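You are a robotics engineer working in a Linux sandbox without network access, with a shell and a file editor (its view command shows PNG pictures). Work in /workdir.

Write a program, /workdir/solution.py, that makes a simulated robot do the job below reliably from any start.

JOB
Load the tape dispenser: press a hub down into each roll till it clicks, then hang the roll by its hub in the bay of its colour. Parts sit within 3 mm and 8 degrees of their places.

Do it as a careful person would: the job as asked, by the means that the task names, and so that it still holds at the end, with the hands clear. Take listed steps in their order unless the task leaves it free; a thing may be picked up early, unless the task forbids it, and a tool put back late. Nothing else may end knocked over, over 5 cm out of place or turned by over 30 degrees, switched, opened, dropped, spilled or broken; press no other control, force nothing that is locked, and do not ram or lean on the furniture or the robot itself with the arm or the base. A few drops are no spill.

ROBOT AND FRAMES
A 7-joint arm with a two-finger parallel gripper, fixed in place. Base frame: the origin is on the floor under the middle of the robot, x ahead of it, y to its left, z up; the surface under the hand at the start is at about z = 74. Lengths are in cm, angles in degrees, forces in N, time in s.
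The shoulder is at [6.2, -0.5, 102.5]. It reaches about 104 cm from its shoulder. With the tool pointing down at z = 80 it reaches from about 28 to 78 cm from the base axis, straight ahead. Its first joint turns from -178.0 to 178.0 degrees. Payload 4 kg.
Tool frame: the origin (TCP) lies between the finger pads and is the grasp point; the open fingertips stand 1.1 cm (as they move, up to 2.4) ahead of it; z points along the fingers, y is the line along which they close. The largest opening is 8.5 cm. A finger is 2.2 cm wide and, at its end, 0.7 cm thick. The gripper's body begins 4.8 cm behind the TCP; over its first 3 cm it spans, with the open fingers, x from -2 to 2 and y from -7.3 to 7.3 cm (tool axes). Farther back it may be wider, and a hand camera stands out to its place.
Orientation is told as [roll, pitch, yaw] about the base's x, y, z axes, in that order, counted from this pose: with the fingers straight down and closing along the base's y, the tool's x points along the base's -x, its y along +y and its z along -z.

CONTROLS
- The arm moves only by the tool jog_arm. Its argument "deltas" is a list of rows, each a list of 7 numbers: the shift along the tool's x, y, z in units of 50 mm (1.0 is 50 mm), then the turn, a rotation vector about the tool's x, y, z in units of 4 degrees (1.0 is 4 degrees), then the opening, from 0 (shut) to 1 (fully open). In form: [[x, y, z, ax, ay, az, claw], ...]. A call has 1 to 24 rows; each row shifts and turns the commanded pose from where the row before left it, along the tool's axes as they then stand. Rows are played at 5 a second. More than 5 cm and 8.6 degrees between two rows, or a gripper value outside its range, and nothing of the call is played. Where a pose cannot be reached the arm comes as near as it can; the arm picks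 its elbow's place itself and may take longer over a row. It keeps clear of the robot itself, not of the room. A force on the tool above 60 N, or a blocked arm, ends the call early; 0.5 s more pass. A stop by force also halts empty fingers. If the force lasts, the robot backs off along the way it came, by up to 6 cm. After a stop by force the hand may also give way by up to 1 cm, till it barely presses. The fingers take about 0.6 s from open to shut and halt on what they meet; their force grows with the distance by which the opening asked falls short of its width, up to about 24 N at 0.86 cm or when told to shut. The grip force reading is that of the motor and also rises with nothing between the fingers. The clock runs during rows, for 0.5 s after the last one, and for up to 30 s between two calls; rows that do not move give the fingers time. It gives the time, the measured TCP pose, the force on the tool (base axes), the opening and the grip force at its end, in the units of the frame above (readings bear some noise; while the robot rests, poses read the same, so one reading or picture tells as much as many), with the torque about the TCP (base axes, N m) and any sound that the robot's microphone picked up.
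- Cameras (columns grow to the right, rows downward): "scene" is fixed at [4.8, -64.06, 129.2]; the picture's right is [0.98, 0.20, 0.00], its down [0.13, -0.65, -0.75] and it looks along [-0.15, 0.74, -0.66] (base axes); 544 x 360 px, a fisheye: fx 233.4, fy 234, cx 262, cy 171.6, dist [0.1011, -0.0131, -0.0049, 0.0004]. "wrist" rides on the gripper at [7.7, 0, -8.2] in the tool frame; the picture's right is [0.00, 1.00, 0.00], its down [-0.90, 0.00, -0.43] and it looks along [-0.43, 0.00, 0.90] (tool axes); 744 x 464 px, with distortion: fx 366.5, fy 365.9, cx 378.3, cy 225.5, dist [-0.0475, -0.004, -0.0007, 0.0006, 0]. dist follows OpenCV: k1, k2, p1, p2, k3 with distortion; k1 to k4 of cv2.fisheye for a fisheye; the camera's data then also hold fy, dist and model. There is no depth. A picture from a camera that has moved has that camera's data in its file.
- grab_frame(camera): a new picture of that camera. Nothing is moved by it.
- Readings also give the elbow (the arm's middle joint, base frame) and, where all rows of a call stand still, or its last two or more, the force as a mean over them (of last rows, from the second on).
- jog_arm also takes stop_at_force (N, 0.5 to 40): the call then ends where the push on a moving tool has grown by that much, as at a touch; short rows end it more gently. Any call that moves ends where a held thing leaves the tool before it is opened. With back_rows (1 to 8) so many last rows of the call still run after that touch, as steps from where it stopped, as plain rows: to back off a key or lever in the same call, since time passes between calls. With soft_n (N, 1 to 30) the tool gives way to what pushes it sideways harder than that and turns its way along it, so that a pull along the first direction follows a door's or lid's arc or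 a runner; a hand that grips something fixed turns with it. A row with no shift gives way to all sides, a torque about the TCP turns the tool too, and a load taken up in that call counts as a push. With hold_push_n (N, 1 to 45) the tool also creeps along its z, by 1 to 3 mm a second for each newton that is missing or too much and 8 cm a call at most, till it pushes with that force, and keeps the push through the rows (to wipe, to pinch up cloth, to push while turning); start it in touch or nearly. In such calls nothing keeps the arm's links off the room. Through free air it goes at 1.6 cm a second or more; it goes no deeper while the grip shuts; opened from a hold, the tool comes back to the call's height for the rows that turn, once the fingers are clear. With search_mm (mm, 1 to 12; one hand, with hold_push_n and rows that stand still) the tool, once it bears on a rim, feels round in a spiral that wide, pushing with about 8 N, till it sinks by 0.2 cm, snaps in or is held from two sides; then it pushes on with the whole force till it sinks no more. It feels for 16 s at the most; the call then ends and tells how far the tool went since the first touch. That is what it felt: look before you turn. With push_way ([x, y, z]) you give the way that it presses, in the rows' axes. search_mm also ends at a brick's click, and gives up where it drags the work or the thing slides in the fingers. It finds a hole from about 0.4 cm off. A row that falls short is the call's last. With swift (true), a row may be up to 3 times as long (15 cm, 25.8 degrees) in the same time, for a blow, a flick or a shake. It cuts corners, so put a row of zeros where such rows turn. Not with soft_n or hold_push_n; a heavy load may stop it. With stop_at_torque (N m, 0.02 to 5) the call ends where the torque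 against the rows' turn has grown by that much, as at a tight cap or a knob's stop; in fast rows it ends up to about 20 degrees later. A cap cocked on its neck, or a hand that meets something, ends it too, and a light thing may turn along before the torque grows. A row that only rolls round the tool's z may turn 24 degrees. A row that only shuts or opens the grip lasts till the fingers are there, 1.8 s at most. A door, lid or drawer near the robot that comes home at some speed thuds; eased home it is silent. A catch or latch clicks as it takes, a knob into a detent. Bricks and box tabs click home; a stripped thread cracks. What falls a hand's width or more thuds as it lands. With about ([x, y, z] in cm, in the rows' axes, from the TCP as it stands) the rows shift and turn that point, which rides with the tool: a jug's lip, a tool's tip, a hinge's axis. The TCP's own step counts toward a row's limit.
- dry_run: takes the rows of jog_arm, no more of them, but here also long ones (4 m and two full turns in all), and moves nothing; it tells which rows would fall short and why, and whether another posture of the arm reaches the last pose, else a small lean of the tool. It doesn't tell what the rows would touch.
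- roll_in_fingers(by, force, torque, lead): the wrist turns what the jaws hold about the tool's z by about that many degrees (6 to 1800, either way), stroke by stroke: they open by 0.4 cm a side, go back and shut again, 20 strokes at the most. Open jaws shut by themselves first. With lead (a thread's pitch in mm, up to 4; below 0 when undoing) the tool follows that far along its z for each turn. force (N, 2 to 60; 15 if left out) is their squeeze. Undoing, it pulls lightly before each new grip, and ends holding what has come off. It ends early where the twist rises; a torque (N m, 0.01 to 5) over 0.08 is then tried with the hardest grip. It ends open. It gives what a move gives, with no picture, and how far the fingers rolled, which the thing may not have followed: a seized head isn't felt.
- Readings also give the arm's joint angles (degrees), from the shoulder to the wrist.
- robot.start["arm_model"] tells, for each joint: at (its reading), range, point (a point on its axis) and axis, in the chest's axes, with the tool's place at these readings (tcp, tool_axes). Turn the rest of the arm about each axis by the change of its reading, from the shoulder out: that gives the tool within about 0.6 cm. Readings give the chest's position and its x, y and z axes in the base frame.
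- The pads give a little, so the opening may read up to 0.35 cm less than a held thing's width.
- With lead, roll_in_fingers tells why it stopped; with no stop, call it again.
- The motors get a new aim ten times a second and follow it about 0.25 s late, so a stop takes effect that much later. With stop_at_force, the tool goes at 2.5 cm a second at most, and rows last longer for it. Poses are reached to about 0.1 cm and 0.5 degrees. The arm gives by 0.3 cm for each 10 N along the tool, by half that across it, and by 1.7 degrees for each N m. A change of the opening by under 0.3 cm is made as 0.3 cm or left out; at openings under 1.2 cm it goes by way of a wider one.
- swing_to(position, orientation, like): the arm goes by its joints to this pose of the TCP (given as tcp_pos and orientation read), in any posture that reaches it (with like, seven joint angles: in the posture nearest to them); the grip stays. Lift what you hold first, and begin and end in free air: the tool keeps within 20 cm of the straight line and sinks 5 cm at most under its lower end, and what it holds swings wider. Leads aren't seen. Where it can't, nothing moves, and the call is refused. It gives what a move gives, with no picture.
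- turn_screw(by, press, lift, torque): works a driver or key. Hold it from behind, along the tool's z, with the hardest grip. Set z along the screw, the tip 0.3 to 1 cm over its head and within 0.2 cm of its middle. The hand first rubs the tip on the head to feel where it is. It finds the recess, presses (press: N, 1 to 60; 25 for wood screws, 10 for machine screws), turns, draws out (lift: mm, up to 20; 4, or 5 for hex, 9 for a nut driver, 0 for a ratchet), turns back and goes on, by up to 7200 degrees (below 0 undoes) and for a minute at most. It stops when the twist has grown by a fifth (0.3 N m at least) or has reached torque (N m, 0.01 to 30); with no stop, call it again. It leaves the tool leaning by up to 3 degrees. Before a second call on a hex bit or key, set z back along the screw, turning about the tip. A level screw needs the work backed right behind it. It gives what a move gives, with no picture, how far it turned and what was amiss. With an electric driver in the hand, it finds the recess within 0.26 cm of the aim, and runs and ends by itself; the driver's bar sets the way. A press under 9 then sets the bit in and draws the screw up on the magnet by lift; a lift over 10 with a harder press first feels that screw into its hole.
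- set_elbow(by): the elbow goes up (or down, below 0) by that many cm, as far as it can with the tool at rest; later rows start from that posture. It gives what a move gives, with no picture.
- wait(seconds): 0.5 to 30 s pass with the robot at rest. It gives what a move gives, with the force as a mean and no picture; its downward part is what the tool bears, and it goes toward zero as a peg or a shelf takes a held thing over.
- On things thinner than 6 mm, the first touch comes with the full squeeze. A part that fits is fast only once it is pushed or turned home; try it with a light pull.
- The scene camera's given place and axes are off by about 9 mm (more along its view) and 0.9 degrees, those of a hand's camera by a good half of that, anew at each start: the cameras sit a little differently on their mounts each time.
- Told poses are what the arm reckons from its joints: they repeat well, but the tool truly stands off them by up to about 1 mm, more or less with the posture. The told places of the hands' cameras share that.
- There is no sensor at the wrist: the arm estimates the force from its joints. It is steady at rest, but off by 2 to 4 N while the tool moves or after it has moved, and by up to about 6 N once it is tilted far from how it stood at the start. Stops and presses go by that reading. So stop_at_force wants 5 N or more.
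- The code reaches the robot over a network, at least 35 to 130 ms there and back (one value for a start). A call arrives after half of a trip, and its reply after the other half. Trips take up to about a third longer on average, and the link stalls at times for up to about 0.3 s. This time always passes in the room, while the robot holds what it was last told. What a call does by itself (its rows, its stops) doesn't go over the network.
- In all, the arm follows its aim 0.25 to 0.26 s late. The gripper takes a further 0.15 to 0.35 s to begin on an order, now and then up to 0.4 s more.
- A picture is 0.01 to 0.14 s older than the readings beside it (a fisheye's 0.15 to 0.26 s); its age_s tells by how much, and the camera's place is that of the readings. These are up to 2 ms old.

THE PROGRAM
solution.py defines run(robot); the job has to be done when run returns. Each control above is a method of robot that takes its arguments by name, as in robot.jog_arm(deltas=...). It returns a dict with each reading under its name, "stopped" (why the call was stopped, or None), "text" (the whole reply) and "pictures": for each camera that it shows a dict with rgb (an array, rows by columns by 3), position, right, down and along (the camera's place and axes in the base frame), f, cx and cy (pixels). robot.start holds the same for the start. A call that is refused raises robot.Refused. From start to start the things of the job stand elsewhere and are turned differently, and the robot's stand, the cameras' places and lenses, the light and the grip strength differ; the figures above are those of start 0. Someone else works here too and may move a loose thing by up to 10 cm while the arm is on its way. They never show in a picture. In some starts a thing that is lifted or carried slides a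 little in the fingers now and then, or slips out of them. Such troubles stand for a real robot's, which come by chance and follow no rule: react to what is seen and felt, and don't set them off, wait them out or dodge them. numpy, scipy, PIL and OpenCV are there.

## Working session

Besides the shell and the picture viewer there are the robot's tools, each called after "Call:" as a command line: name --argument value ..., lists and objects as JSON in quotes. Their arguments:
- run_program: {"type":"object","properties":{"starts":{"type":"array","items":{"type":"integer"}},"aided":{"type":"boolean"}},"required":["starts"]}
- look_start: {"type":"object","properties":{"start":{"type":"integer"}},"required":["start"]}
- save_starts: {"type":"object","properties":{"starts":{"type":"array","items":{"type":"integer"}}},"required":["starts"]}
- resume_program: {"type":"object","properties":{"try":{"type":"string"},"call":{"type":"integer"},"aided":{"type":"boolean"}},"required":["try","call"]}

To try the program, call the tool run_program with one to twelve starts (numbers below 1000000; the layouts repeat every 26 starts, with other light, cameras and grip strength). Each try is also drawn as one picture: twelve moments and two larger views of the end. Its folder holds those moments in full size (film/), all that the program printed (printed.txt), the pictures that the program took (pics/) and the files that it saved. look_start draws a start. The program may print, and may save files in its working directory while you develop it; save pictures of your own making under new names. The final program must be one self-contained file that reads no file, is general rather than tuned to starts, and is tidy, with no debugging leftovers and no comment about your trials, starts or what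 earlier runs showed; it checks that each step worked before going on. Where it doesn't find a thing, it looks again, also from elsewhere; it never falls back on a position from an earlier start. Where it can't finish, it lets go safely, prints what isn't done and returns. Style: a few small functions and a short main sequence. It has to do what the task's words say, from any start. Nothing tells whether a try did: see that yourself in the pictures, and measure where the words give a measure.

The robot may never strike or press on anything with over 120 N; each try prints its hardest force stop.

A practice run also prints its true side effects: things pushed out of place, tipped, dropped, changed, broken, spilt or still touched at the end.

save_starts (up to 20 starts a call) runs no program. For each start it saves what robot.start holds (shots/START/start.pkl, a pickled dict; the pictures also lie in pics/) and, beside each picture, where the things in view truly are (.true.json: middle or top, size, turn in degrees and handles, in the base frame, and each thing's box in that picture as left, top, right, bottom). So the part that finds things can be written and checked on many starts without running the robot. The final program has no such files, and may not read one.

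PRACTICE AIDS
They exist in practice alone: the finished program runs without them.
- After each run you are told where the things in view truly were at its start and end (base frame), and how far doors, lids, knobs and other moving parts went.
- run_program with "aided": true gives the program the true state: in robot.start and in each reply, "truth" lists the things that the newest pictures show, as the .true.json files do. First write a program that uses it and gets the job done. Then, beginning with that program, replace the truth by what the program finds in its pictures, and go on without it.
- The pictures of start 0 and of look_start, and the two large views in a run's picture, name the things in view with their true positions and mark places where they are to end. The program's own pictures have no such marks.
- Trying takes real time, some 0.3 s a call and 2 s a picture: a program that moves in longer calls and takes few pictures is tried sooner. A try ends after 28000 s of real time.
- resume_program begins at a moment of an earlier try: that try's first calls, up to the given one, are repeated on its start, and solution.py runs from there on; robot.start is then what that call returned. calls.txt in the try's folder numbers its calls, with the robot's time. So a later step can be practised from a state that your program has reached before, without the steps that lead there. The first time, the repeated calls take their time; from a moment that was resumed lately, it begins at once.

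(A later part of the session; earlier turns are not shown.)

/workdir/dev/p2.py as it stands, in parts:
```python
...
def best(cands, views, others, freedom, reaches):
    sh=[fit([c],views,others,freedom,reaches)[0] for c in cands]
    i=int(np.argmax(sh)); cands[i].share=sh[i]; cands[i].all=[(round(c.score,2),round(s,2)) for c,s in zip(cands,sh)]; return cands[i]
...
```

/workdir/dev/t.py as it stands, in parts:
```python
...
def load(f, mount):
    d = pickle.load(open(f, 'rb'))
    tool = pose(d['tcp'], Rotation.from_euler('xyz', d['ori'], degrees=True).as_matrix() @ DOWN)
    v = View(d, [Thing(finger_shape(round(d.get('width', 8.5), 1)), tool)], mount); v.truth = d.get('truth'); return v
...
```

Call:
run_program --starts '[1000,1001,1002,1003,1004,1005,1006,1007,1008,1009,1010,1011]'

```text
start 1000: the program ran to its end; ended at 892 s after 382 calls; force stops 0; side effects: none; picture: runs/028_start1000/film.png
truly, at the start (base frame, cm): tape dispenser middle [64.6, 3.5, 77.1], turned -177.0 degrees; cream tape roll middle [66.5, 27.3, 77.1], turned -84.0 degrees; red tape roll middle [57.3, 26.4, 77.1], turned -84.0 degrees; blue tape roll middle [67.4, 18.1, 77.1], turned -84.0 degrees; green tape roll middle [58.3, 17.2, 77.1], turned -84.0 degrees; tape hub middle [58.9, -20.5, 75.9], turned 4.0 degrees; tape hub middle [66.2, -30.3, 75.9], turned -32.0 degrees; tape hub middle [76.2, -22.0, 75.9], turned -46.0 degrees; tape hub middle [74.2, -31.8, 75.3], turned -131.0 degrees; hub block middle [66.9, -22.0, 75.3], turned -84.0 degrees; green craft board middle [72.6, 0.7, 74.3], turned -84.0 degrees; roll block middle [62.4, 22.3, 75.4], turned -84.0 degrees; dispenser leaflet middle [90.1, 2.5, 87.9], turned -84.0 degrees
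truly, at the end (base frame, cm): tape dispenser middle [64.6, 3.5, 77.1], turned -177.0 degrees; cream tape roll middle [72.7, 2.1, 78.8], turned -87.0 degrees; red tape roll middle [67.3, 1.8, 78.8], turned -88.0 degrees; blue tape roll middle [61.9, 1.5, 78.8], turned 93.0 degrees; green tape roll middle [56.5, 1.2, 78.8], turned 93.0 degrees; tape hub middle [72.7, 2.1, 78.8], turned -87.0 degrees; tape hub middle [56.5, 1.2, 78.8], turned 93.0 degrees; tape hub middle [61.9, 1.5, 78.8], turned 93.0 degrees; tape hub middle [67.3, 1.8, 78.8], turned 93.0 degrees; hub block middle [66.9, -22.0, 75.3], turned -84.0 degrees; green craft board middle [72.6, 0.7, 74.3], turned -84.0 degrees; dispenser leaflet middle [90.1, 2.5, 87.9], turned -84.0 degrees
All four rolls hang in their bays.

start 1001: the program ran to its end; ended at 1037 s after 436 calls; force stops 0; side effects: none; picture: runs/028_start1001/film.png
truly, at the start (base frame, cm): tape dispenser middle [70.1, -3.7, 77.1], turned 107.0 degrees; cream tape roll middle [71.3, 25.4, 77.1], turned -87.0 degrees; red tape roll middle [62.1, 24.9, 77.1], turned -87.0 degrees; blue tape roll middle [71.7, 16.2, 77.1], turned -87.0 degrees; green tape roll middle [62.6, 15.7, 77.1], turned -87.0 degrees; tape hub middle [65.8, -20.8, 77.2], turned -87.0 degrees; tape hub middle [64.2, -31.8, 76.2], turned -37.0 degrees; tape hub middle [79.8, -24.3, 75.9], turned 169.0 degrees; tape hub middle [71.8, -31.2, 76.2], turned -51.0 degrees; hub block middle [69.2, -23.9, 75.3], turned -87.0 degrees
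truly, at the end (base frame, cm): tape dispenser middle [70.1, -3.7, 77.1], turned 107.0 degrees; cream tape roll middle [70.7, -11.9, 78.8], turned 17.0 degrees; red tape roll middle [69.2, -6.8, 78.8], turned -164.0 degrees; blue tape roll middle [67.7, -1.7, 78.8], turned 17.0 degrees; green tape roll middle [66.1, 3.6, 78.8], turned -163.0 degrees; tape hub middle [67.7, -1.7, 78.8], turned -163.0 degrees; tape hub middle [69.2, -6.8, 78.8], turned -163.0 degrees; tape hub middle [70.7, -11.9, 78.8], turned 17.0 degrees; tape hub middle [66.1, 3.6, 78.8], turned 17.0 degrees; hub block middle [69.2, -23.9, 75.3], turned -87.0 degrees; green craft board middle [76.1, -1.5, 74.3], turned -87.0 degrees; dispenser leaflet middle [93.6, -0.6, 87.9], turned -87.0 degrees
Looking again: a thing is not where it should be.
Looking again: a part could not be put in its place.
All four rolls hang in their bays.

start 1002: the program ran to its end; ended at 936 s after 360 calls; force stops 0; side effects: none; picture: runs/028_start1002/film.png
truly, at the start (base frame, cm): tape dispenser middle [59.7, 4.5, 77.1], turned -1.0 degrees; cream tape roll middle [65.9, 30.4, 77.1], turned -90.0 degrees; red tape roll middle [56.7, 30.5, 77.1], turned -90.0 degrees; blue tape roll middle [65.8, 21.2, 77.1], turned -90.0 degrees; green tape roll middle [56.6, 21.3, 77.1], turned -90.0 degrees; tape hub middle [52.1, -12.5, 75.9], turned 128.0 degrees; tape hub middle [52.8, -24.6, 75.9], turned -101.0 degrees; tape hub middle [64.4, -15.3, 77.2], turned -90.0 degrees; tape hub middle [70.4, -21.0, 75.9], turned 128.0 degrees; hub block middle [61.1, -18.6, 75.3], turned -90.0 degrees; green craft board middle [69.2, 3.3, 74.3], turned -90.0 degrees
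truly, at the end (base frame, cm): tape dispenser middle [59.7, 4.5, 77.1], turned -1.0 degrees; cream tape roll middle [51.6, 6.4, 78.8], turned -91.0 degrees; red tape roll middle [57.0, 6.4, 78.8], turned -91.0 degrees; blue tape roll middle [62.5, 6.2, 78.8], turned -91.0 degrees; green tape roll middle [67.9, 6.1, 78.8], turned -91.0 degrees; tape hub middle [67.9, 6.1, 78.8], turned 89.0 degrees; tape hub middle [62.5, 6.2, 78.8], turned -91.0 degrees; tape hub middle [51.6, 6.4, 78.8], turned -91.0 degrees; tape hub middle [57.0, 6.4, 78.8], turned -91.0 degrees; hub block middle [61.1, -18.6, 75.3], turned -90.0 degrees; green craft board middle [69.2, 3.3, 74.3], turned -90.0 degrees; dispenser leaflet middle [86.7, 3.3, 87.9], turned -90.0 degrees; sticky pad middle [61.9, -53.7, 76.2], turned -90.0 degrees
All four rolls hang in their bays.

start 1003: the program ran to its end; ended at 725 s after 314 calls; force stops 0; side effects: none; picture: runs/028_start1003/film.png
truly, at the start (base frame, cm): tape dispenser middle [69.4, 14.4, 77.1], turned -83.0 degrees; cream tape roll middle [68.7, 41.8, 77.1], turned -89.0 degrees; red tape roll middle [59.5, 41.6, 77.1], turned -89.0 degrees; blue tape roll middle [68.9, 32.6, 77.1], turned -89.0 degrees; green tape roll middle [59.7, 32.4, 77.1], turned -89.0 degrees; tape hub middle [54.0, -3.4, 75.9], turned 160.0 degrees; tape hub middle [54.3, -14.8, 75.9], turned -39.0 degrees; tape hub middle [73.0, -5.1, 76.2], turned 19.0 degrees; tape hub middle [68.8, -14.9, 76.2], turned -42.0 degrees; hub block middle [65.2, -7.3, 75.3], turned -89.0 degrees; green craft board middle [72.7, 14.8, 74.3], turned -89.0 degrees
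truly, at the end (base frame, cm): tape dispenser middle [69.4, 14.4, 77.1], turned -83.0 degrees; cream tape roll middle [70.1, 22.7, 78.8], turned -173.0 degrees; red tape roll middle [70.8, 17.3, 78.8], turned -173.0 degrees; blue tape roll middle [71.5, 12.0, 78.8], turned -173.0 degrees; green tape roll middle [72.2, 6.5, 78.8], turned -173.0 degrees; tape hub middle [71.5, 12.0, 78.8], turned 7.0 degrees; tape hub middle [72.2, 6.5, 78.8], turned -173.0 degrees; tape hub middle [70.8, 17.3, 78.8], turned 7.0 degrees; hub block middle [65.2, -7.3, 75.3], turned -89.0 degrees; sticky pad middle [61.9, -48.7, 76.2], turned -90.0 degrees; red mini frame middle [71.9, -51.5, 74.7], turned -90.0 degrees; sticky pad middle [61.9, -54.9, 76.2], turned -90.0 degrees
All four rolls hang in their bays.

start 1004: the program ran to its end; ended at 810 s after 337 calls; force stops 0; side effects: none; picture: runs/028_start1004/film.png
truly, at the start (base frame, cm): tape dispenser middle [66.4, 0.0, 77.1], turned -87.0 degrees; cream tape roll middle [66.4, 27.1, 77.1], turned -87.0 degrees; red tape roll middle [57.2, 26.7, 77.1], turned -87.0 degrees; blue tape roll middle [66.9, 17.9, 77.1], turned -87.0 degrees; green tape roll middle [57.7, 17.5, 77.1], turned -87.0 degrees; tape hub middle [52.1, -23.1, 75.9], turned 105.0 degrees; tape hub middle [54.0, -29.8, 75.9], turned -115.0 degrees; tape hub middle [62.8, -14.3, 76.0], turned 90.0 degrees; tape hub middle [65.3, -35.5, 75.3], turned 42.0 degrees; roll block middle [62.0, 22.3, 75.4], turned -87.0 degrees; green craft board middle [71.2, 0.2, 74.3], turned -87.0 degrees; dispenser leaflet middle [88.7, 1.1, 87.9], turned -87.0 degrees; hub block middle [64.3, -22.1, 75.3], turned -87.0 degrees
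truly, at the end (base frame, cm): tape dispenser middle [66.4, 0.0, 77.1], turned -87.0 degrees; cream tape roll middle [67.8, 8.1, 78.8], turned 3.0 degrees; red tape roll middle [68.1, 2.8, 78.8], turned -177.0 degrees; blue tape roll middle [68.3, -2.6, 78.8], turned -177.0 degrees; green tape roll middle [68.6, -8.1, 78.8], turned 3.0 degrees; tape hub middle [67.8, 8.1, 78.8], turned 3.0 degrees; tape hub middle [68.3, -2.6, 78.8], turned -177.0 degrees; tape hub middle [68.1, 2.8, 78.8], turned -177.0 degrees; tape hub middle [68.6, -8.1, 78.8], turned 3.0 degrees; hub block middle [64.3, -22.1, 75.3], turned -87.0 degrees; green craft board middle [71.2, 0.2, 74.3], turned -87.0 degrees; dispenser leaflet middle [88.7, 1.1, 87.9], turned -87.0 degrees
All four rolls hang in their bays.

start 1005: the program ran to its end; ended at 866 s after 362 calls; force stops 0; side effects: none; picture: runs/028_start1005/film.png
truly, at the start (base frame, cm): tape dispenser middle [64.1, 5.4, 77.1], turned -6.0 degrees; cream tape roll middle [69.6, 34.5, 77.1], turned -90.0 degrees; red tape roll middle [60.4, 34.5, 77.1], turned -90.0 degrees; blue tape roll middle [69.7, 25.3, 77.1], turned -90.0 degrees; green tape roll middle [60.5, 25.3, 77.1], turned -90.0 degrees; tape hub middle [61.9, -11.3, 77.2], turned -90.0 degrees; tape hub middle [54.2, -33.3, 75.4], turned -114.0 degrees; tape hub middle [76.9, -15.5, 75.9], turned 84.0 degrees; tape hub middle [70.3, -22.2, 76.0], turned -44.0 degrees; roll block middle [65.1, 29.9, 75.4], turned -90.0 degrees
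truly, at the end (base frame, cm): tape dispenser middle [64.1, 5.4, 77.1], turned -6.0 degrees; cream tape roll middle [56.2, 8.0, 78.8], turned -96.0 degrees; red tape roll middle [61.7, 7.4, 78.8], turned 84.0 degrees; blue tape roll middle [67.1, 6.9, 78.8], turned -96.0 degrees; green tape roll middle [72.3, 6.3, 78.8], turned -96.0 degrees; tape hub middle [56.2, 8.0, 78.8], turned -96.0 degrees; tape hub middle [72.3, 6.3, 78.8], turned -96.0 degrees; tape hub middle [67.1, 6.9, 78.8], turned -96.0 degrees; tape hub middle [61.7, 7.4, 78.8], turned -96.0 degrees; hub block middle [65.2, -14.6, 75.3], turned -90.0 degrees; green craft board middle [73.1, 7.4, 74.3], turned -90.0 degrees; dispenser leaflet middle [90.7, 7.4, 87.9], turned -90.0 degrees
All four rolls hang in their bays.

start 1006: the program ran to its end; ended at 918 s after 388 calls; force stops 0; side effects: none; picture: runs/028_start1006/film.png
truly, at the start (base frame, cm): tape dispenser middle [65.4, 2.2, 77.1], turned 61.0 degrees; cream tape roll middle [67.0, 30.2, 77.1], turned -91.0 degrees; red tape roll middle [57.8, 30.3, 77.1], turned -91.0 degrees; blue tape roll middle [66.9, 21.0, 77.1], turned -91.0 degrees; green tape roll middle [57.7, 21.1, 77.1], turned -91.0 degrees; tape hub middle [53.8, -19.8, 75.9], turned 176.0 degrees; tape hub middle [59.7, -26.3, 76.2], turned -55.0 degrees; tape hub middle [70.4, -15.6, 75.9], turned 121.0 degrees; tape hub middle [69.7, -22.3, 76.2], turned -20.0 degrees; roll block middle [62.3, 25.6, 75.4], turned -91.0 degrees; green craft board middle [70.0, 3.0, 74.3], turned -91.0 degrees
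truly, at the end (base frame, cm): tape dispenser middle [65.4, 2.2, 77.1], turned 61.0 degrees; cream tape roll middle [60.0, -4.0, 78.8], turned 152.0 degrees; red tape roll middle [62.5, 0.7, 78.8], turned 152.0 degrees; blue tape roll middle [65.1, 5.4, 78.8], turned -28.0 degrees; green tape roll middle [67.8, 10.3, 78.8], turned 151.0 degrees; tape hub middle [65.1, 5.4, 78.8], turned -28.0 degrees; tape hub middle [62.5, 0.7, 78.8], turned 152.0 degrees; tape hub middle [60.0, -4.0, 78.8], turned 152.0 degrees; tape hub middle [67.8, 10.3, 78.8], turned 151.0 degrees; hub block middle [61.8, -18.9, 75.3], turned -91.0 degrees; green craft board middle [70.1, 3.0, 74.3], turned -91.0 degrees; dispenser leaflet middle [87.6, 2.8, 87.9], turned -91.0 degrees
All four rolls hang in their bays.

start 1007: the program ran to its end; ended at 751 s after 319 calls; force stops 0; side effects: none; picture: runs/028_start1007/film.png
truly, at the start (base frame, cm): tape dispenser middle [64.2, 16.4, 77.1], turned -97.0 degrees; cream tape roll middle [62.3, 42.3, 77.1], turned -89.0 degrees; red tape roll middle [53.1, 42.2, 77.1], turned -89.0 degrees; blue tape roll middle [62.4, 33.1, 77.1], turned -89.0 degrees; green tape roll middle [53.2, 33.0, 77.1], turned -89.0 degrees; tape hub middle [55.2, -3.6, 77.2], turned -89.0 degrees; tape hub middle [51.2, -11.7, 76.2], turned -124.0 degrees; tape hub middle [68.9, -3.5, 75.9], turned -127.0 degrees; tape hub middle [60.9, -14.8, 75.9], turned -11.0 degrees; roll block middle [57.7, 37.6, 75.4], turned -89.0 degrees
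truly, at the end (base frame, cm): tape dispenser middle [64.2, 16.4, 77.1], turned -97.0 degrees; cream tape roll middle [66.9, 24.2, 78.8], turned 173.0 degrees; red tape roll middle [66.3, 18.9, 78.8], turned 172.0 degrees; blue tape roll middle [65.7, 13.5, 78.8], turned 173.0 degrees; green tape roll middle [65.0, 8.1, 78.8], turned -7.0 degrees; tape hub middle [65.7, 13.5, 78.8], turned -7.0 degrees; tape hub middle [66.3, 18.9, 78.8], turned -8.0 degrees; tape hub middle [65.0, 8.1, 78.8], turned -7.0 degrees; hub block middle [58.6, -6.8, 75.3], turned -89.0 degrees; sticky pad middle [56.9, -48.7, 76.2], turned -90.0 degrees; red mini frame middle [66.9, -51.5, 74.7], turned -90.0 degrees; dispenser leaflet middle [83.7, 15.6, 87.9], turned -89.0 degrees; green craft board middle [66.2, 15.3, 74.3], turned -89.0 degrees
All four rolls hang in their bays.

start 1008: the program ran to its end; ended at 654 s after 289 calls; force stops 0; side effects: none; picture: runs/028_start1008/film.png
truly, at the start (base frame, cm): tape dispenser middle [63.9, 2.1, 77.1], turned -90.0 degrees; cream tape roll middle [65.5, 29.2, 77.1], turned -90.0 degrees; red tape roll middle [56.3, 29.2, 77.1], turned -90.0 degrees; blue tape roll middle [65.5, 20.0, 77.1], turned -90.0 degrees; green tape roll middle [56.3, 20.0, 77.1], turned -90.0 degrees; tape hub middle [57.3, -16.6, 77.2], turned -90.0 degrees; tape hub middle [57.2, -23.2, 77.2], turned -90.0 degrees; tape hub middle [61.7, -11.3, 75.9], turned 127.0 degrees; tape hub middle [71.8, -19.2, 75.9], turned -67.0 degrees; green craft board middle [68.7, 2.0, 74.3], turned -90.0 degrees; roll block middle [60.9, 24.6, 75.4], turned -90.0 degrees; hub block middle [60.5, -19.9, 75.3], turned -90.0 degrees
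truly, at the end (base frame, cm): tape dispenser middle [63.9, 2.1, 77.1], turned -90.0 degrees; cream tape roll middle [65.7, 10.2, 78.8], turned 180.0 degrees; red tape roll middle [65.7, 4.8, 78.8], turned 0.0 degrees; blue tape roll middle [65.7, -0.6, 78.8], turned 180.0 degrees; green tape roll middle [65.6, -6.0, 78.8], turned -1.0 degrees; tape hub middle [65.7, 4.8, 78.8], turned 0.0 degrees; tape hub middle [65.6, -6.0, 78.8], turned 180.0 degrees; tape hub middle [65.7, 10.2, 78.8], turned -1.0 degrees; tape hub middle [65.7, -0.6, 78.8], turned 180.0 degrees; hub block middle [60.5, -19.9, 75.3], turned -90.0 degrees; green craft board middle [68.7, 2.0, 74.3], turned -90.0 degrees; dispenser leaflet middle [86.3, 1.9, 87.9], turned -90.0 degrees
All four rolls hang in their bays.

start 1009: the program ran to its end; ended at 724 s after 313 calls; force stops 0; side effects: none; picture: runs/028_start1009/film.png
truly, at the start (base frame, cm): tape dispenser middle [70.5, 13.1, 77.1], turned -90.0 degrees; cream tape roll middle [71.8, 40.2, 77.1], turned -90.0 degrees; red tape roll middle [62.6, 40.2, 77.1], turned -90.0 degrees; blue tape roll middle [71.9, 31.0, 77.1], turned -90.0 degrees; green tape roll middle [62.7, 31.0, 77.1], turned -90.0 degrees; tape hub middle [60.1, -14.5, 76.2], turned -127.0 degrees; tape hub middle [59.2, -19.3, 75.3], turned 20.0 degrees; tape hub middle [69.6, -0.1, 75.9], turned 117.0 degrees; tape hub middle [71.2, -25.5, 75.3], turned -25.0 degrees; roll block middle [67.2, 35.6, 75.4], turned -90.0 degrees
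truly, at the end (base frame, cm): tape dispenser middle [70.5, 13.1, 77.1], turned -90.0 degrees; cream tape roll middle [72.3, 21.3, 78.8], turned -180.0 degrees; red tape roll middle [72.3, 15.8, 78.8], turned -180.0 degrees; blue tape roll middle [72.4, 10.4, 78.8], turned 180.0 degrees; green tape roll middle [72.4, 4.9, 78.8], turned -180.0 degrees; tape hub middle [72.4, 4.9, 78.8], turned 0.0 degrees; tape hub middle [72.4, 10.4, 78.8], turned 179.0 degrees; tape hub middle [72.3, 21.3, 78.8], turned 0.0 degrees; tape hub middle [72.3, 15.8, 78.8], turned 0.0 degrees; hub block middle [67.5, -8.9, 75.3], turned -90.0 degrees; sticky pad middle [66.9, -48.7, 76.2], turned -90.0 degrees; sticky pad middle [66.9, -54.9, 76.2], turned -90.0 degrees; red mini frame middle [76.9, -51.5, 74.7], turned -90.0 degrees
Looking again: the thing is not in the fingers.
All four rolls hang in their bays.

start 1010: the program ran to its end; ended at 787 s after 342 calls; force stops 0; side effects: none; picture: runs/028_start1010/film.png
truly, at the start (base frame, cm): tape dispenser middle [67.9, 6.3, 77.1], turned 167.0 degrees; cream tape roll middle [73.7, 28.9, 77.1], turned -91.0 degrees; red tape roll middle [64.5, 29.1, 77.1], turned -91.0 degrees; blue tape roll middle [73.5, 19.7, 77.1], turned -91.0 degrees; green tape roll middle [64.3, 19.9, 77.1], turned -91.0 degrees; tape hub middle [60.1, -11.4, 75.9], turned 170.0 degrees; tape hub middle [58.1, -27.1, 75.9], turned -106.0 degrees; tape hub middle [76.0, -17.4, 75.9], turned -120.0 degrees; tape hub middle [75.3, -24.8, 76.3], turned 26.0 degrees
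truly, at the end (base frame, cm): tape dispenser middle [68.0, 6.3, 77.1], turned 167.0 degrees; cream tape roll middle [75.5, 2.7, 78.8], turned 76.0 degrees; red tape roll middle [70.1, 3.9, 78.8], turned -103.0 degrees; blue tape roll middle [64.9, 5.1, 78.8], turned 77.0 degrees; green tape roll middle [59.7, 6.3, 78.8], turned 77.0 degrees; tape hub middle [75.5, 2.7, 78.8], turned -104.0 degrees; tape hub middle [70.1, 3.9, 78.8], turned -103.0 degrees; tape hub middle [64.9, 5.1, 78.8], turned 77.0 degrees; tape hub middle [59.7, 6.3, 78.8], turned 77.0 degrees; hub block middle [68.0, -20.1, 75.3], turned -91.0 degrees; green craft board middle [76.5, 1.7, 74.3], turned -91.0 degrees; dispenser leaflet middle [94.1, 1.3, 87.9], turned -91.0 degrees
All four rolls hang in their bays.

start 1011: the program ran to its end; ended at 882 s after 366 calls; force stops 0; side effects: none; picture: runs/028_start1011/film.png
truly, at the start (base frame, cm): tape dispenser middle [71.5, 5.6, 77.1], turned -38.0 degrees; cream tape roll middle [73.3, 35.4, 77.1], turned -88.0 degrees; red tape roll middle [64.1, 35.1, 77.1], turned -88.0 degrees; blue tape roll middle [73.6, 26.2, 77.1], turned -88.0 degrees; green tape roll middle [64.4, 25.9, 77.1], turned -88.0 degrees; tape hub middle [55.8, -6.7, 75.9], turned -57.0 degrees; tape hub middle [59.2, -17.4, 75.9], turned 6.0 degrees; tape hub middle [73.6, -10.4, 77.2], turned -88.0 degrees; tape hub middle [69.6, -21.9, 75.9], turned -123.0 degrees; hub block middle [70.5, -13.8, 75.3], turned -88.0 degrees
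truly, at the end (base frame, cm): tape dispenser middle [71.5, 5.6, 77.1], turned -38.0 degrees; cream tape roll middle [66.2, 11.9, 78.8], turned 52.0 degrees; red tape roll middle [70.5, 8.6, 78.8], turned 52.0 degrees; blue tape roll middle [74.7, 5.3, 78.8], turned 52.0 degrees; green tape roll middle [78.9, 2.0, 78.8], turned 52.0 degrees; tape hub middle [66.2, 11.9, 78.8], turned 52.0 degrees; tape hub middle [74.7, 5.3, 78.8], turned -128.0 degrees; tape hub middle [70.5, 8.6, 78.8], turned 52.0 degrees; tape hub middle [78.9, 2.0, 78.8], turned 52.0 degrees; hub block middle [70.5, -13.8, 75.3], turned -88.0 degrees; sticky pad middle [66.9, -48.7, 76.2], turned -90.0 degrees; green craft board middle [77.7, 8.5, 74.3], turned -88.0 degrees; sticky pad middle [66.9, -54.9, 76.2], turned -90.0 degrees; red mini frame middle [76.9, -51.5, 74.7], turned -90.0 degrees
Looking again: the thing is not in the fingers.
All four rolls hang in their bays.
```

```bash
cd /workdir && md5sum solution.py && ls runs/028_start1003 && ls runs/028_start1003/pics | tail -14 && cat runs/028_start1001/printed.txt && head -5 runs/028_start1001/calls.txt | cut -c1-200 && ls runs/028_start1001/pics | wc -l
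```

```text
21b4bfa4474067c17103d1ed78a82264  solution.py
calls.txt
film
film.png
pics
printed.txt
solution.py
343_wrist.json
343_wrist.png
346_wrist.json
346_wrist.png
349_wrist.json
349_wrist.png
351_wrist.json
351_wrist.png
353_wrist.json
353_wrist.png
355_wrist.json
355_wrist.png
357_wrist.json
357_wrist.png
Looking again: a thing is not where it should be.
Looking again: a part could not be put in its place.
All four rolls hang in their bays.
1 1.1 s jog_arm
2 6.3 s swing_to
3 11.4 s swing_to
4 11.5 s grab_frame
5 14.8 s swing_to
214
```

```bash
cd /workdir && cat > dev/end.py <<'EOF'
import sys, glob, json, cv2, numpy as np
# crops of the dispenser from the last survey of each try; arguments: dir:x,y
ims = []
for a in sys.argv[1:]:
    d, c = a.split(':'); P = np.r_[np.array(c.split(','), float), 78.0]; best = None
    for f in sorted(glob.glob(f'runs/{d}/pics/*_wrist.json'), key=lambda f: int(f.split('/')[-1].split('_')[0]))[-6:]:
        j = json.load(open(f)); r = np.array([j['right'], j['down'], j['along']]) @ (P - j['position'])
        u, v = j['f'] * r[0] / r[2] + j['cx'], j['f'] * r[1] / r[2] + j['cy']; s = np.hypot(u - 372, 1.5 * (v - 170))
        if best is None or s < best[0]: best = s, f, int(u), int(v)
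    _, f, u, v = best; R = 125
    im = cv2.copyMakeBorder(cv2.imread(f[:-4] + 'png'), R, R, R, R, 0)[v:v + 2 * R, u:u + 2 * R]
    im = cv2.resize(im, None, fx=1.5, fy=1.5, interpolation=cv2.INTER_CUBIC); cv2.putText(im, d[9:], (4, 18), 0, .6, (0, 255, 255), 2); ims.append(im)
ims += [0 * ims[0]] * (-len(ims) % 4)
cv2.imwrite('/tmp/o.jpg', np.vstack([np.hstack(ims[i:i + 4]) for i in range(0, len(ims), 4)]), [1, 92])
EOF
python dev/end.py 028_start1000:64.6,2 028_start1001:68.5,-4 028_start1002:59.7,6 028_start1003:71,14.4 028_start1004:68,0 028_start1005:64,7 028_start1006:64,3 028_start1007:66,16.4 028_start1008:65.7,2 028_start1009:72,13 028_start1010:67.5,4.5 028_start1011:72.5,7 && echo made
```

```text
made
```

View /tmp/o.jpg

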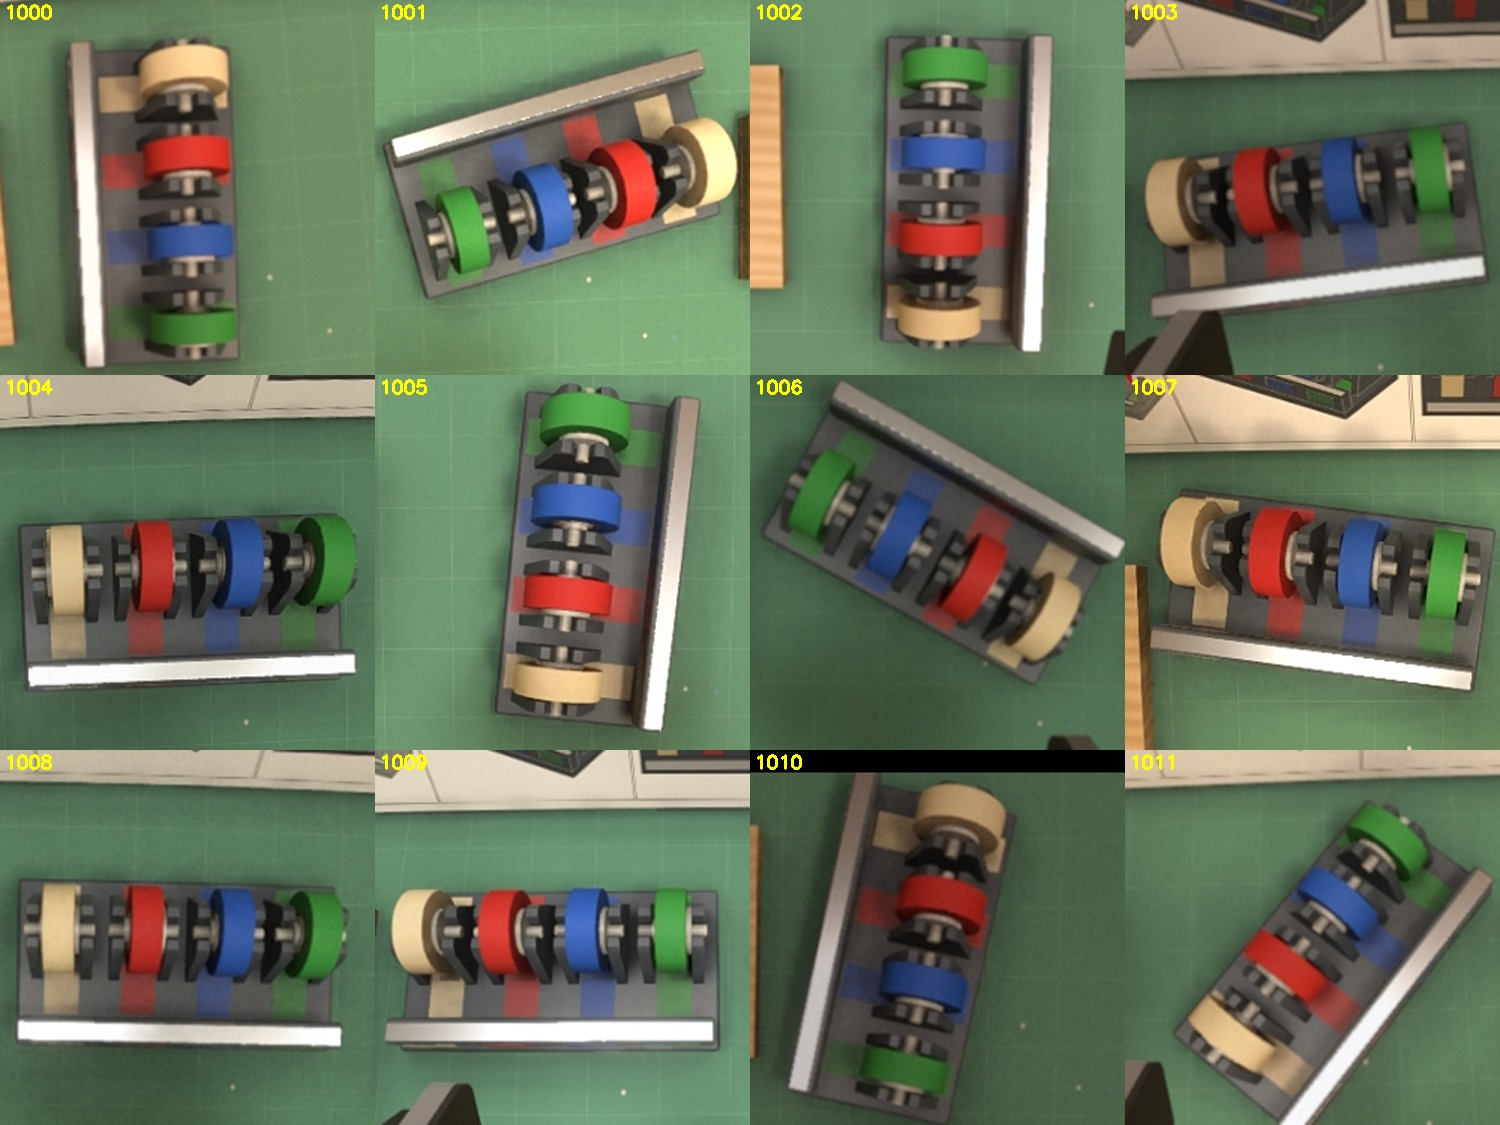

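```bash
cd /workdir && cat > dev/sv.py <<'EOF'
import sys, glob, json, cv2, numpy as np
# for each mid-run survey: the two pictures before it and two of the survey
rows = []
for d in sys.argv[1:]:
    fs = sorted(glob.glob(f'runs/{d}/pics/*_wrist.json'), key=lambda f: int(f.split('/')[-1].split('_')[0]))
    P = np.array([json.load(open(f))['position'] for f in fs])
    first = [i for i in range(8, len(fs) - 7) if (P[i:i + 6, 2] > 104).all() and P[i, 1] < -10 and P[i + 2, 1] > 25 and P[i + 5, 1] < -10]
    print(d, [(fs[i].split('/')[-1][:3]) for i in first], 'of', len(fs))
    for i in first:
        ims = []
        for k in (i - 2, i - 1, i + 1):
            im = cv2.resize(cv2.imread(fs[k][:-4] + 'png'), (496, 309), interpolation=cv2.INTER_AREA)
            cv2.putText(im, d[9:] + ' ' + fs[k].split('/')[-1][:3], (4, 18), 0, .6, (0, 255, 255), 2); ims.append(im)
        rows.append(np.hstack(ims))
cv2.imwrite('/tmp/o.jpg', np.vstack(rows), [1, 88])
EOF
python dev/sv.py 028_start1001 028_start1009 028_start1011
```

```text
028_start1001 ['252', '293'] of 106
028_start1009 ['311'] of 75
028_start1011 ['273'] of 84
```

View /tmp/o.jpg

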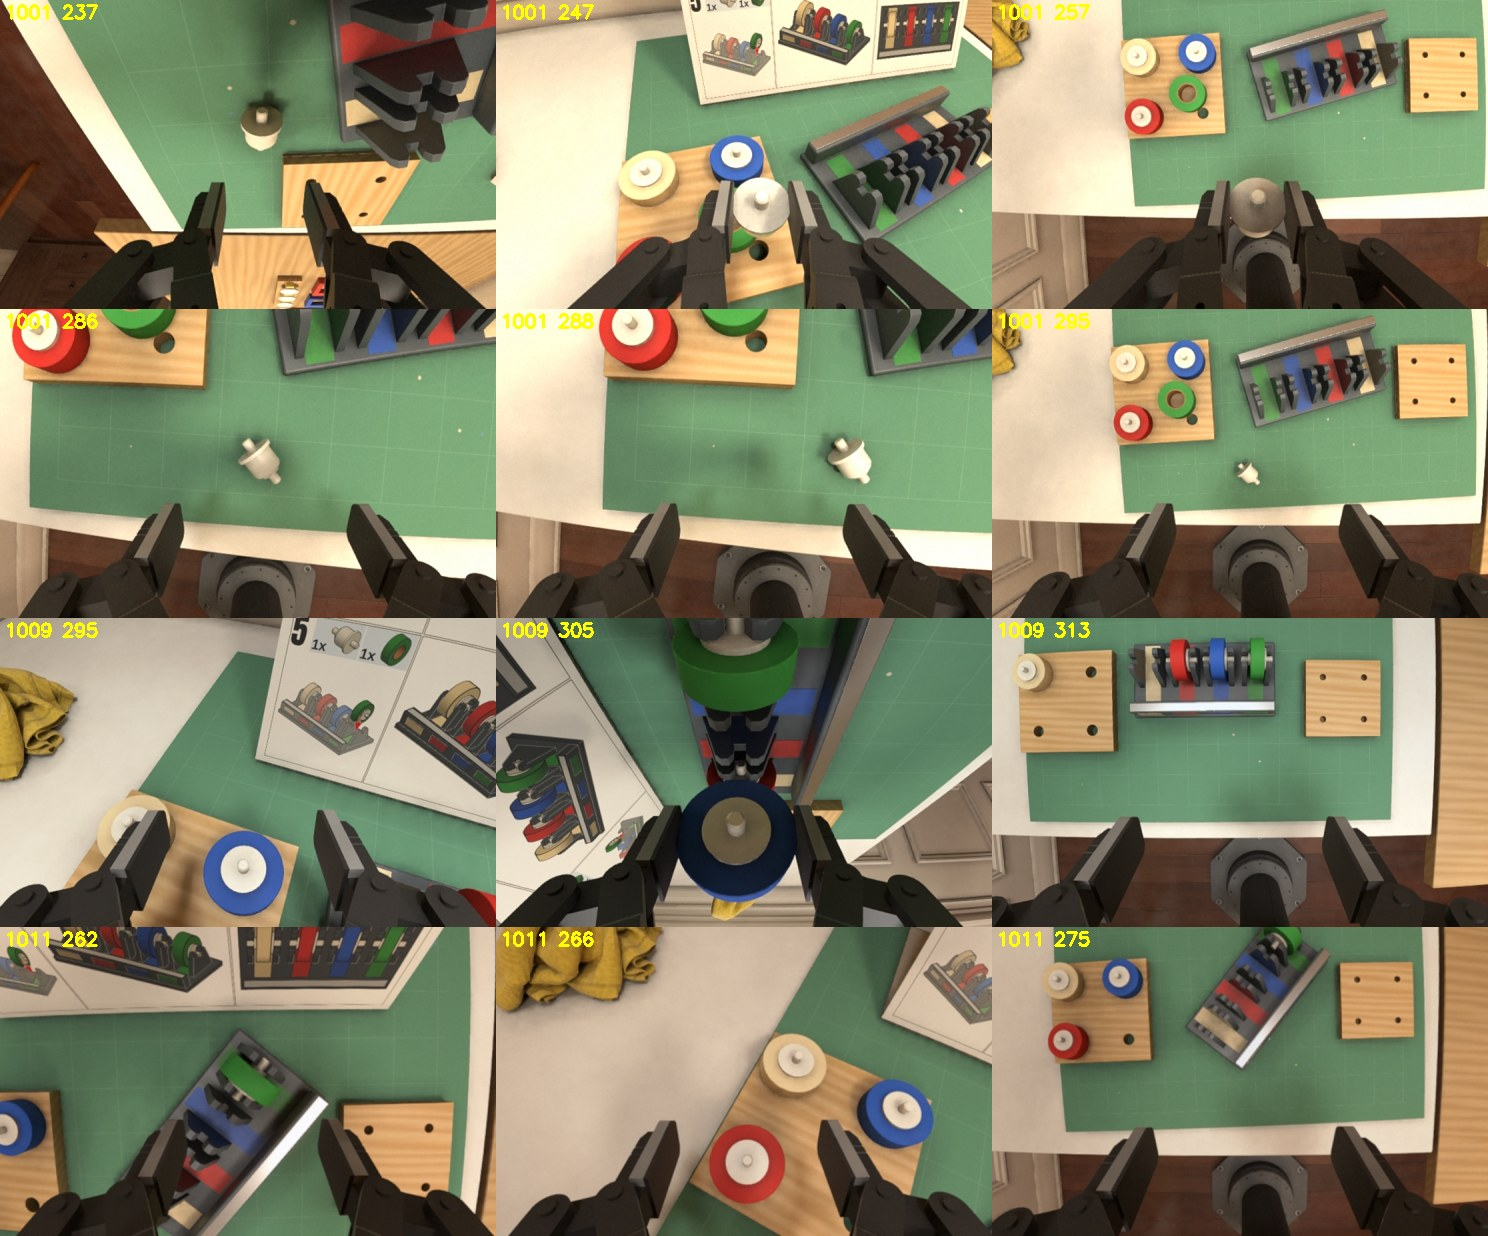

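Call:
run_program --starts '[1012,1013,1014,1015,1016,1017,1018]'

```text
start 1012: the program ran to its end; ended at 800 s after 333 calls; force stops 0; side effects: none; picture: runs/029_start1012/film.png
truly, at the start (base frame, cm): tape dispenser middle [73.6, 10.2, 77.1], turned -95.0 degrees; cream tape roll middle [77.5, 37.1, 77.1], turned -95.0 degrees; red tape roll middle [68.3, 37.9, 77.1], turned -95.0 degrees; blue tape roll middle [76.6, 27.9, 77.1], turned -95.0 degrees; green tape roll middle [67.5, 28.8, 77.1], turned -95.0 degrees; tape hub middle [60.1, -5.5, 75.9], turned 173.0 degrees; tape hub middle [67.2, -23.1, 75.3], turned -24.0 degrees; tape hub middle [77.5, -5.7, 75.9], turned -6.0 degrees; tape hub middle [73.4, -27.2, 75.3], turned -103.0 degrees; hub block middle [68.4, -11.4, 75.3], turned -95.0 degrees; sticky pad middle [66.9, -53.7, 76.2], turned -90.0 degrees
truly, at the end (base frame, cm): tape dispenser middle [73.6, 10.2, 77.1], turned -95.0 degrees; cream tape roll middle [76.2, 18.2, 78.8], turned 174.0 degrees; red tape roll middle [75.6, 12.7, 78.8], turned 175.0 degrees; blue tape roll middle [75.1, 7.5, 78.8], turned 175.0 degrees; green tape roll middle [74.6, 2.0, 78.8], turned 175.0 degrees; tape hub middle [76.2, 18.2, 78.8], turned -6.0 degrees; tape hub middle [74.6, 2.0, 78.8], turned -5.0 degrees; tape hub middle [75.6, 12.7, 78.8], turned 175.0 degrees; tape hub middle [75.1, 7.5, 78.8], turned 175.0 degrees; hub block middle [68.4, -11.4, 75.3], turned -95.0 degrees; sticky pad middle [66.9, -53.7, 76.2], turned -90.0 degrees; green craft board middle [78.4, 9.8, 74.3], turned -95.0 degrees
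All four rolls hang in their bays.

start 1013: the program ran to its end; ended at 860 s after 361 calls; force stops 0; side effects: none; picture: runs/029_start1013/film.png
truly, at the start (base frame, cm): tape dispenser middle [60.9, 14.6, 77.1], turned 76.0 degrees; cream tape roll middle [61.5, 41.0, 77.1], turned -89.0 degrees; red tape roll middle [52.3, 40.9, 77.1], turned -89.0 degrees; blue tape roll middle [61.6, 31.8, 77.1], turned -89.0 degrees; green tape roll middle [52.4, 31.7, 77.1], turned -89.0 degrees; tape hub middle [54.8, -0.5, 76.0], turned 117.0 degrees; tape hub middle [68.6, -22.7, 75.3], turned -1.0 degrees; tape hub middle [65.4, -5.2, 76.0], turned 107.0 degrees; tape hub middle [68.1, -14.8, 75.9], turned -58.0 degrees; roll block middle [57.0, 36.4, 75.4], turned -89.0 degrees; green craft board middle [65.3, 14.0, 74.3], turned -89.0 degrees; dispenser leaflet middle [82.8, 14.2, 87.9], turned -89.0 degrees
truly, at the end (base frame, cm): tape dispenser middle [60.9, 14.6, 77.1], turned 76.0 degrees; cream tape roll middle [57.1, 7.2, 78.8], turned 165.0 degrees; red tape roll middle [58.5, 12.4, 78.8], turned -15.0 degrees; blue tape roll middle [59.8, 17.6, 78.8], turned -14.0 degrees; green tape roll middle [61.1, 22.9, 78.8], turned -14.0 degrees; tape hub middle [58.5, 12.4, 78.8], turned -14.0 degrees; tape hub middle [59.8, 17.6, 78.8], turned -14.0 degrees; tape hub middle [57.1, 7.2, 78.8], turned -15.0 degrees; hub block middle [57.6, -8.1, 75.3], turned -89.0 degrees; sticky pad middle [56.9, -48.7, 76.2], turned -90.0 degrees; red mini frame middle [66.9, -51.5, 74.7], turned -90.0 degrees; sticky pad middle [56.9, -54.9, 76.2], turned -90.0 degrees; green mini frame middle [77.9, -51.5, 74.7], turned -90.0 degrees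; dispenser leaflet middle [82.8, 14.2, 87.9], turned -89.0 degrees
All four rolls hang in their bays.

start 1014: the program ran to its end; ended at 870 s after 372 calls; force stops 0; side effects: none; picture: runs/029_start1014/film.png
truly, at the start (base frame, cm): tape dispenser middle [69.0, 8.4, 77.1], turned -170.0 degrees; cream tape roll middle [71.4, 40.4, 77.1], turned -86.0 degrees; red tape roll middle [62.2, 39.9, 77.1], turned -86.0 degrees; blue tape roll middle [72.0, 31.2, 77.1], turned -86.0 degrees; green tape roll middle [62.8, 30.7, 77.1], turned -86.0 degrees; tape hub middle [63.3, -1.7, 76.3], turned 116.0 degrees; tape hub middle [59.4, -14.5, 75.9], turned -50.0 degrees; tape hub middle [78.8, 0.6, 75.9], turned -82.0 degrees; tape hub middle [78.1, -10.6, 75.9], turned -123.0 degrees; hub block middle [69.9, -8.9, 75.3], turned -86.0 degrees; green craft board middle [76.5, 13.6, 74.3], turned -86.0 degrees
truly, at the end (base frame, cm): tape dispenser middle [69.0, 8.4, 77.1], turned -170.0 degrees; cream tape roll middle [77.2, 8.1, 78.8], turned 100.0 degrees; red tape roll middle [72.0, 7.1, 78.8], turned 100.0 degrees; blue tape roll middle [66.5, 6.2, 78.8], turned 100.0 degrees; green tape roll middle [61.4, 5.2, 78.8], turned 100.0 degrees; tape hub middle [61.4, 5.2, 78.8], turned -80.0 degrees; tape hub middle [66.5, 6.2, 78.8], turned 100.0 degrees; tape hub middle [72.0, 7.1, 78.8], turned -80.0 degrees; tape hub middle [77.2, 8.1, 78.8], turned 100.0 degrees; hub block middle [69.9, -8.9, 75.3], turned -86.0 degrees; sticky pad middle [66.9, -48.7, 76.2], turned -90.0 degrees; sticky pad middle [66.9, -54.9, 76.2], turned -90.0 degrees; red mini frame middle [76.9, -51.5, 74.7], turned -90.0 degrees
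All four rolls hang in their bays.

start 1015: the program ran to its end; ended at 644 s after 277 calls; force stops 0; side effects: none; picture: runs/029_start1015/film.png
truly, at the start (base frame, cm): tape dispenser middle [68.3, 0.6, 77.1], turned -172.0 degrees; cream tape roll middle [72.2, 33.3, 77.1], turned -91.0 degrees; red tape roll middle [63.0, 33.5, 77.1], turned -91.0 degrees; blue tape roll middle [72.0, 24.1, 77.1], turned -91.0 degrees; green tape roll middle [62.8, 24.3, 77.1], turned -91.0 degrees; tape hub middle [57.3, -14.4, 75.9], turned -55.0 degrees; tape hub middle [59.8, -31.1, 75.3], turned -126.0 degrees; tape hub middle [70.1, -12.5, 77.2], turned -91.0 degrees; tape hub middle [76.2, -29.2, 75.3], turned -47.0 degrees; roll block middle [67.5, 28.8, 75.4], turned -91.0 degrees
truly, at the end (base frame, cm): tape dispenser middle [68.3, 0.6, 77.1], turned -172.0 degrees; cream tape roll middle [76.6, 0.0, 78.8], turned 98.0 degrees; red tape roll middle [71.2, -0.8, 78.8], turned 98.0 degrees; blue tape roll middle [65.8, -1.5, 78.8], turned 98.0 degrees; green tape roll middle [60.6, -2.3, 78.8], turned -82.0 degrees; tape hub middle [65.8, -1.5, 78.8], turned 98.0 degrees; tape hub middle [76.6, 0.0, 78.8], turned 98.0 degrees; tape hub middle [71.2, -0.8, 78.8], turned 98.0 degrees; hub block middle [66.7, -15.7, 75.3], turned -91.0 degrees; green craft board middle [75.1, 6.2, 74.3], turned -91.0 degrees; dispenser leaflet middle [92.7, 5.8, 87.9], turned -91.0 degrees
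All four rolls hang in their bays.

start 1016: the program ran to its end; ended at 730 s after 309 calls; force stops 0; side effects: none; picture: runs/029_start1016/film.png
truly, at the start (base frame, cm): tape dispenser middle [62.4, 13.1, 77.1], turned 174.0 degrees; cream tape roll middle [65.6, 34.9, 77.1], turned -89.0 degrees; red tape roll middle [56.4, 34.8, 77.1], turned -89.0 degrees; blue tape roll middle [65.8, 25.7, 77.1], turned -89.0 degrees; green tape roll middle [56.6, 25.6, 77.1], turned -89.0 degrees; tape hub middle [53.9, -5.3, 75.9], turned 154.0 degrees; tape hub middle [54.6, -15.1, 76.4], turned -178.0 degrees; tape hub middle [70.9, -12.0, 75.9], turned -157.0 degrees; tape hub middle [65.2, -17.5, 77.2], turned -89.0 degrees
truly, at the end (base frame, cm): tape dispenser middle [62.4, 13.1, 77.1], turned 174.0 degrees; cream tape roll middle [70.2, 10.5, 78.8], turned 84.0 degrees; red tape roll middle [64.8, 11.1, 78.8], turned 84.0 degrees; blue tape roll middle [59.5, 11.5, 78.8], turned 84.0 degrees; green tape roll middle [54.1, 12.1, 78.8], turned 84.0 degrees; tape hub middle [70.2, 10.5, 78.8], turned 84.0 degrees; tape hub middle [54.1, 12.1, 78.8], turned -96.0 degrees; tape hub middle [64.8, 11.1, 78.8], turned 84.0 degrees; tape hub middle [59.5, 11.5, 78.8], turned 84.0 degrees; hub block middle [61.9, -14.2, 75.3], turned -89.0 degrees; green craft board middle [69.5, 7.9, 74.3], turned -89.0 degrees; dispenser leaflet middle [87.0, 8.2, 87.9], turned -89.0 degrees; sticky pad middle [61.9, -53.7, 76.2], turned -90.0 degrees
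All four rolls hang in their bays.

start 1017: the program ran to its end; ended at 804 s after 344 calls; force stops 0; side effects: none; picture: runs/029_start1017/film.png
truly, at the start (base frame, cm): tape dispenser middle [63.4, 7.6, 77.1], turned -90.0 degrees; cream tape roll middle [65.0, 34.7, 77.1], turned -90.0 degrees; red tape roll middle [55.8, 34.8, 77.1], turned -90.0 degrees; blue tape roll middle [64.9, 25.5, 77.1], turned -90.0 degrees; green tape roll middle [55.7, 25.6, 77.1], turned -90.0 degrees; tape hub middle [47.8, -9.9, 75.9], turned -177.0 degrees; tape hub middle [51.1, -18.9, 75.9], turned 155.0 degrees; tape hub middle [58.8, -6.7, 76.2], turned 140.0 degrees; tape hub middle [62.4, -26.5, 75.3], turned 149.0 degrees; roll block middle [60.3, 30.1, 75.4], turned -90.0 degrees
truly, at the end (base frame, cm): tape dispenser middle [63.4, 7.6, 77.1], turned -90.0 degrees; cream tape roll middle [65.2, 15.6, 78.8], turned 0.0 degrees; red tape roll middle [65.2, 10.3, 78.8], turned -1.0 degrees; blue tape roll middle [65.2, 5.0, 78.8], turned 180.0 degrees; green tape roll middle [65.1, -0.4, 78.8], turned 0.0 degrees; tape hub middle [65.2, 15.6, 78.8], turned 180.0 degrees; tape hub middle [65.2, 5.0, 78.8], turned 180.0 degrees; tape hub middle [65.1, -0.4, 78.8], turned 0.0 degrees; tape hub middle [65.2, 10.3, 78.8], turned -1.0 degrees; hub block middle [60.1, -14.4, 75.3], turned -90.0 degrees; green craft board middle [68.2, 7.6, 74.3], turned -90.0 degrees; dispenser leaflet middle [85.8, 7.5, 87.9], turned -90.0 degrees; sticky pad middle [56.9, -53.7, 76.2], turned -90.0 degrees
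All four rolls hang in their bays.

start 1018: the program ran to its end; ended at 1026 s after 436 calls; force stops 0; side effects: none; picture: runs/029_start1018/film.png
truly, at the start (base frame, cm): tape dispenser middle [72.6, 3.0, 77.1], turned -91.0 degrees; cream tape roll middle [74.4, 30.1, 77.1], turned -91.0 degrees; red tape roll middle [65.2, 30.2, 77.1], turned -91.0 degrees; blue tape roll middle [74.2, 20.9, 77.1], turned -91.0 degrees; green tape roll middle [65.0, 21.0, 77.1], turned -91.0 degrees; tape hub middle [65.8, -15.6, 77.2], turned -91.0 degrees; tape hub middle [64.8, -30.0, 75.3], turned -159.0 degrees; tape hub middle [79.4, -20.1, 75.9], turned -114.0 degrees; tape hub middle [72.3, -22.3, 77.2], turned -91.0 degrees; roll block middle [69.7, 25.6, 75.4], turned -91.0 degrees
truly, at the end (base frame, cm): tape dispenser middle [72.6, 3.1, 77.1], turned -91.0 degrees; cream tape roll middle [74.5, 11.1, 78.8], turned 180.0 degrees; red tape roll middle [74.4, 5.7, 78.8], turned 179.0 degrees; blue tape roll middle [74.3, 0.4, 78.8], turned 179.0 degrees; green tape roll middle [74.3, -5.1, 78.8], turned 179.0 degrees; tape hub middle [74.5, 11.1, 78.8], turned 179.0 degrees; tape hub middle [74.3, -5.1, 78.8], turned 179.0 degrees; tape hub middle [74.3, 0.4, 78.8], turned 179.0 degrees; tape hub middle [74.4, 5.7, 78.8], turned 179.0 degrees; hub block middle [69.0, -18.9, 75.3], turned -91.0 degrees; green craft board middle [77.4, 3.0, 74.3], turned -91.0 degrees; dispenser leaflet middle [94.9, 2.7, 87.9], turned -91.0 degrees
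Looking again: the thing is not in the fingers.
Looking again: a part could not be put in its place.
Looking again: the thing is not in the fingers.
All four rolls hang in their bays.
```

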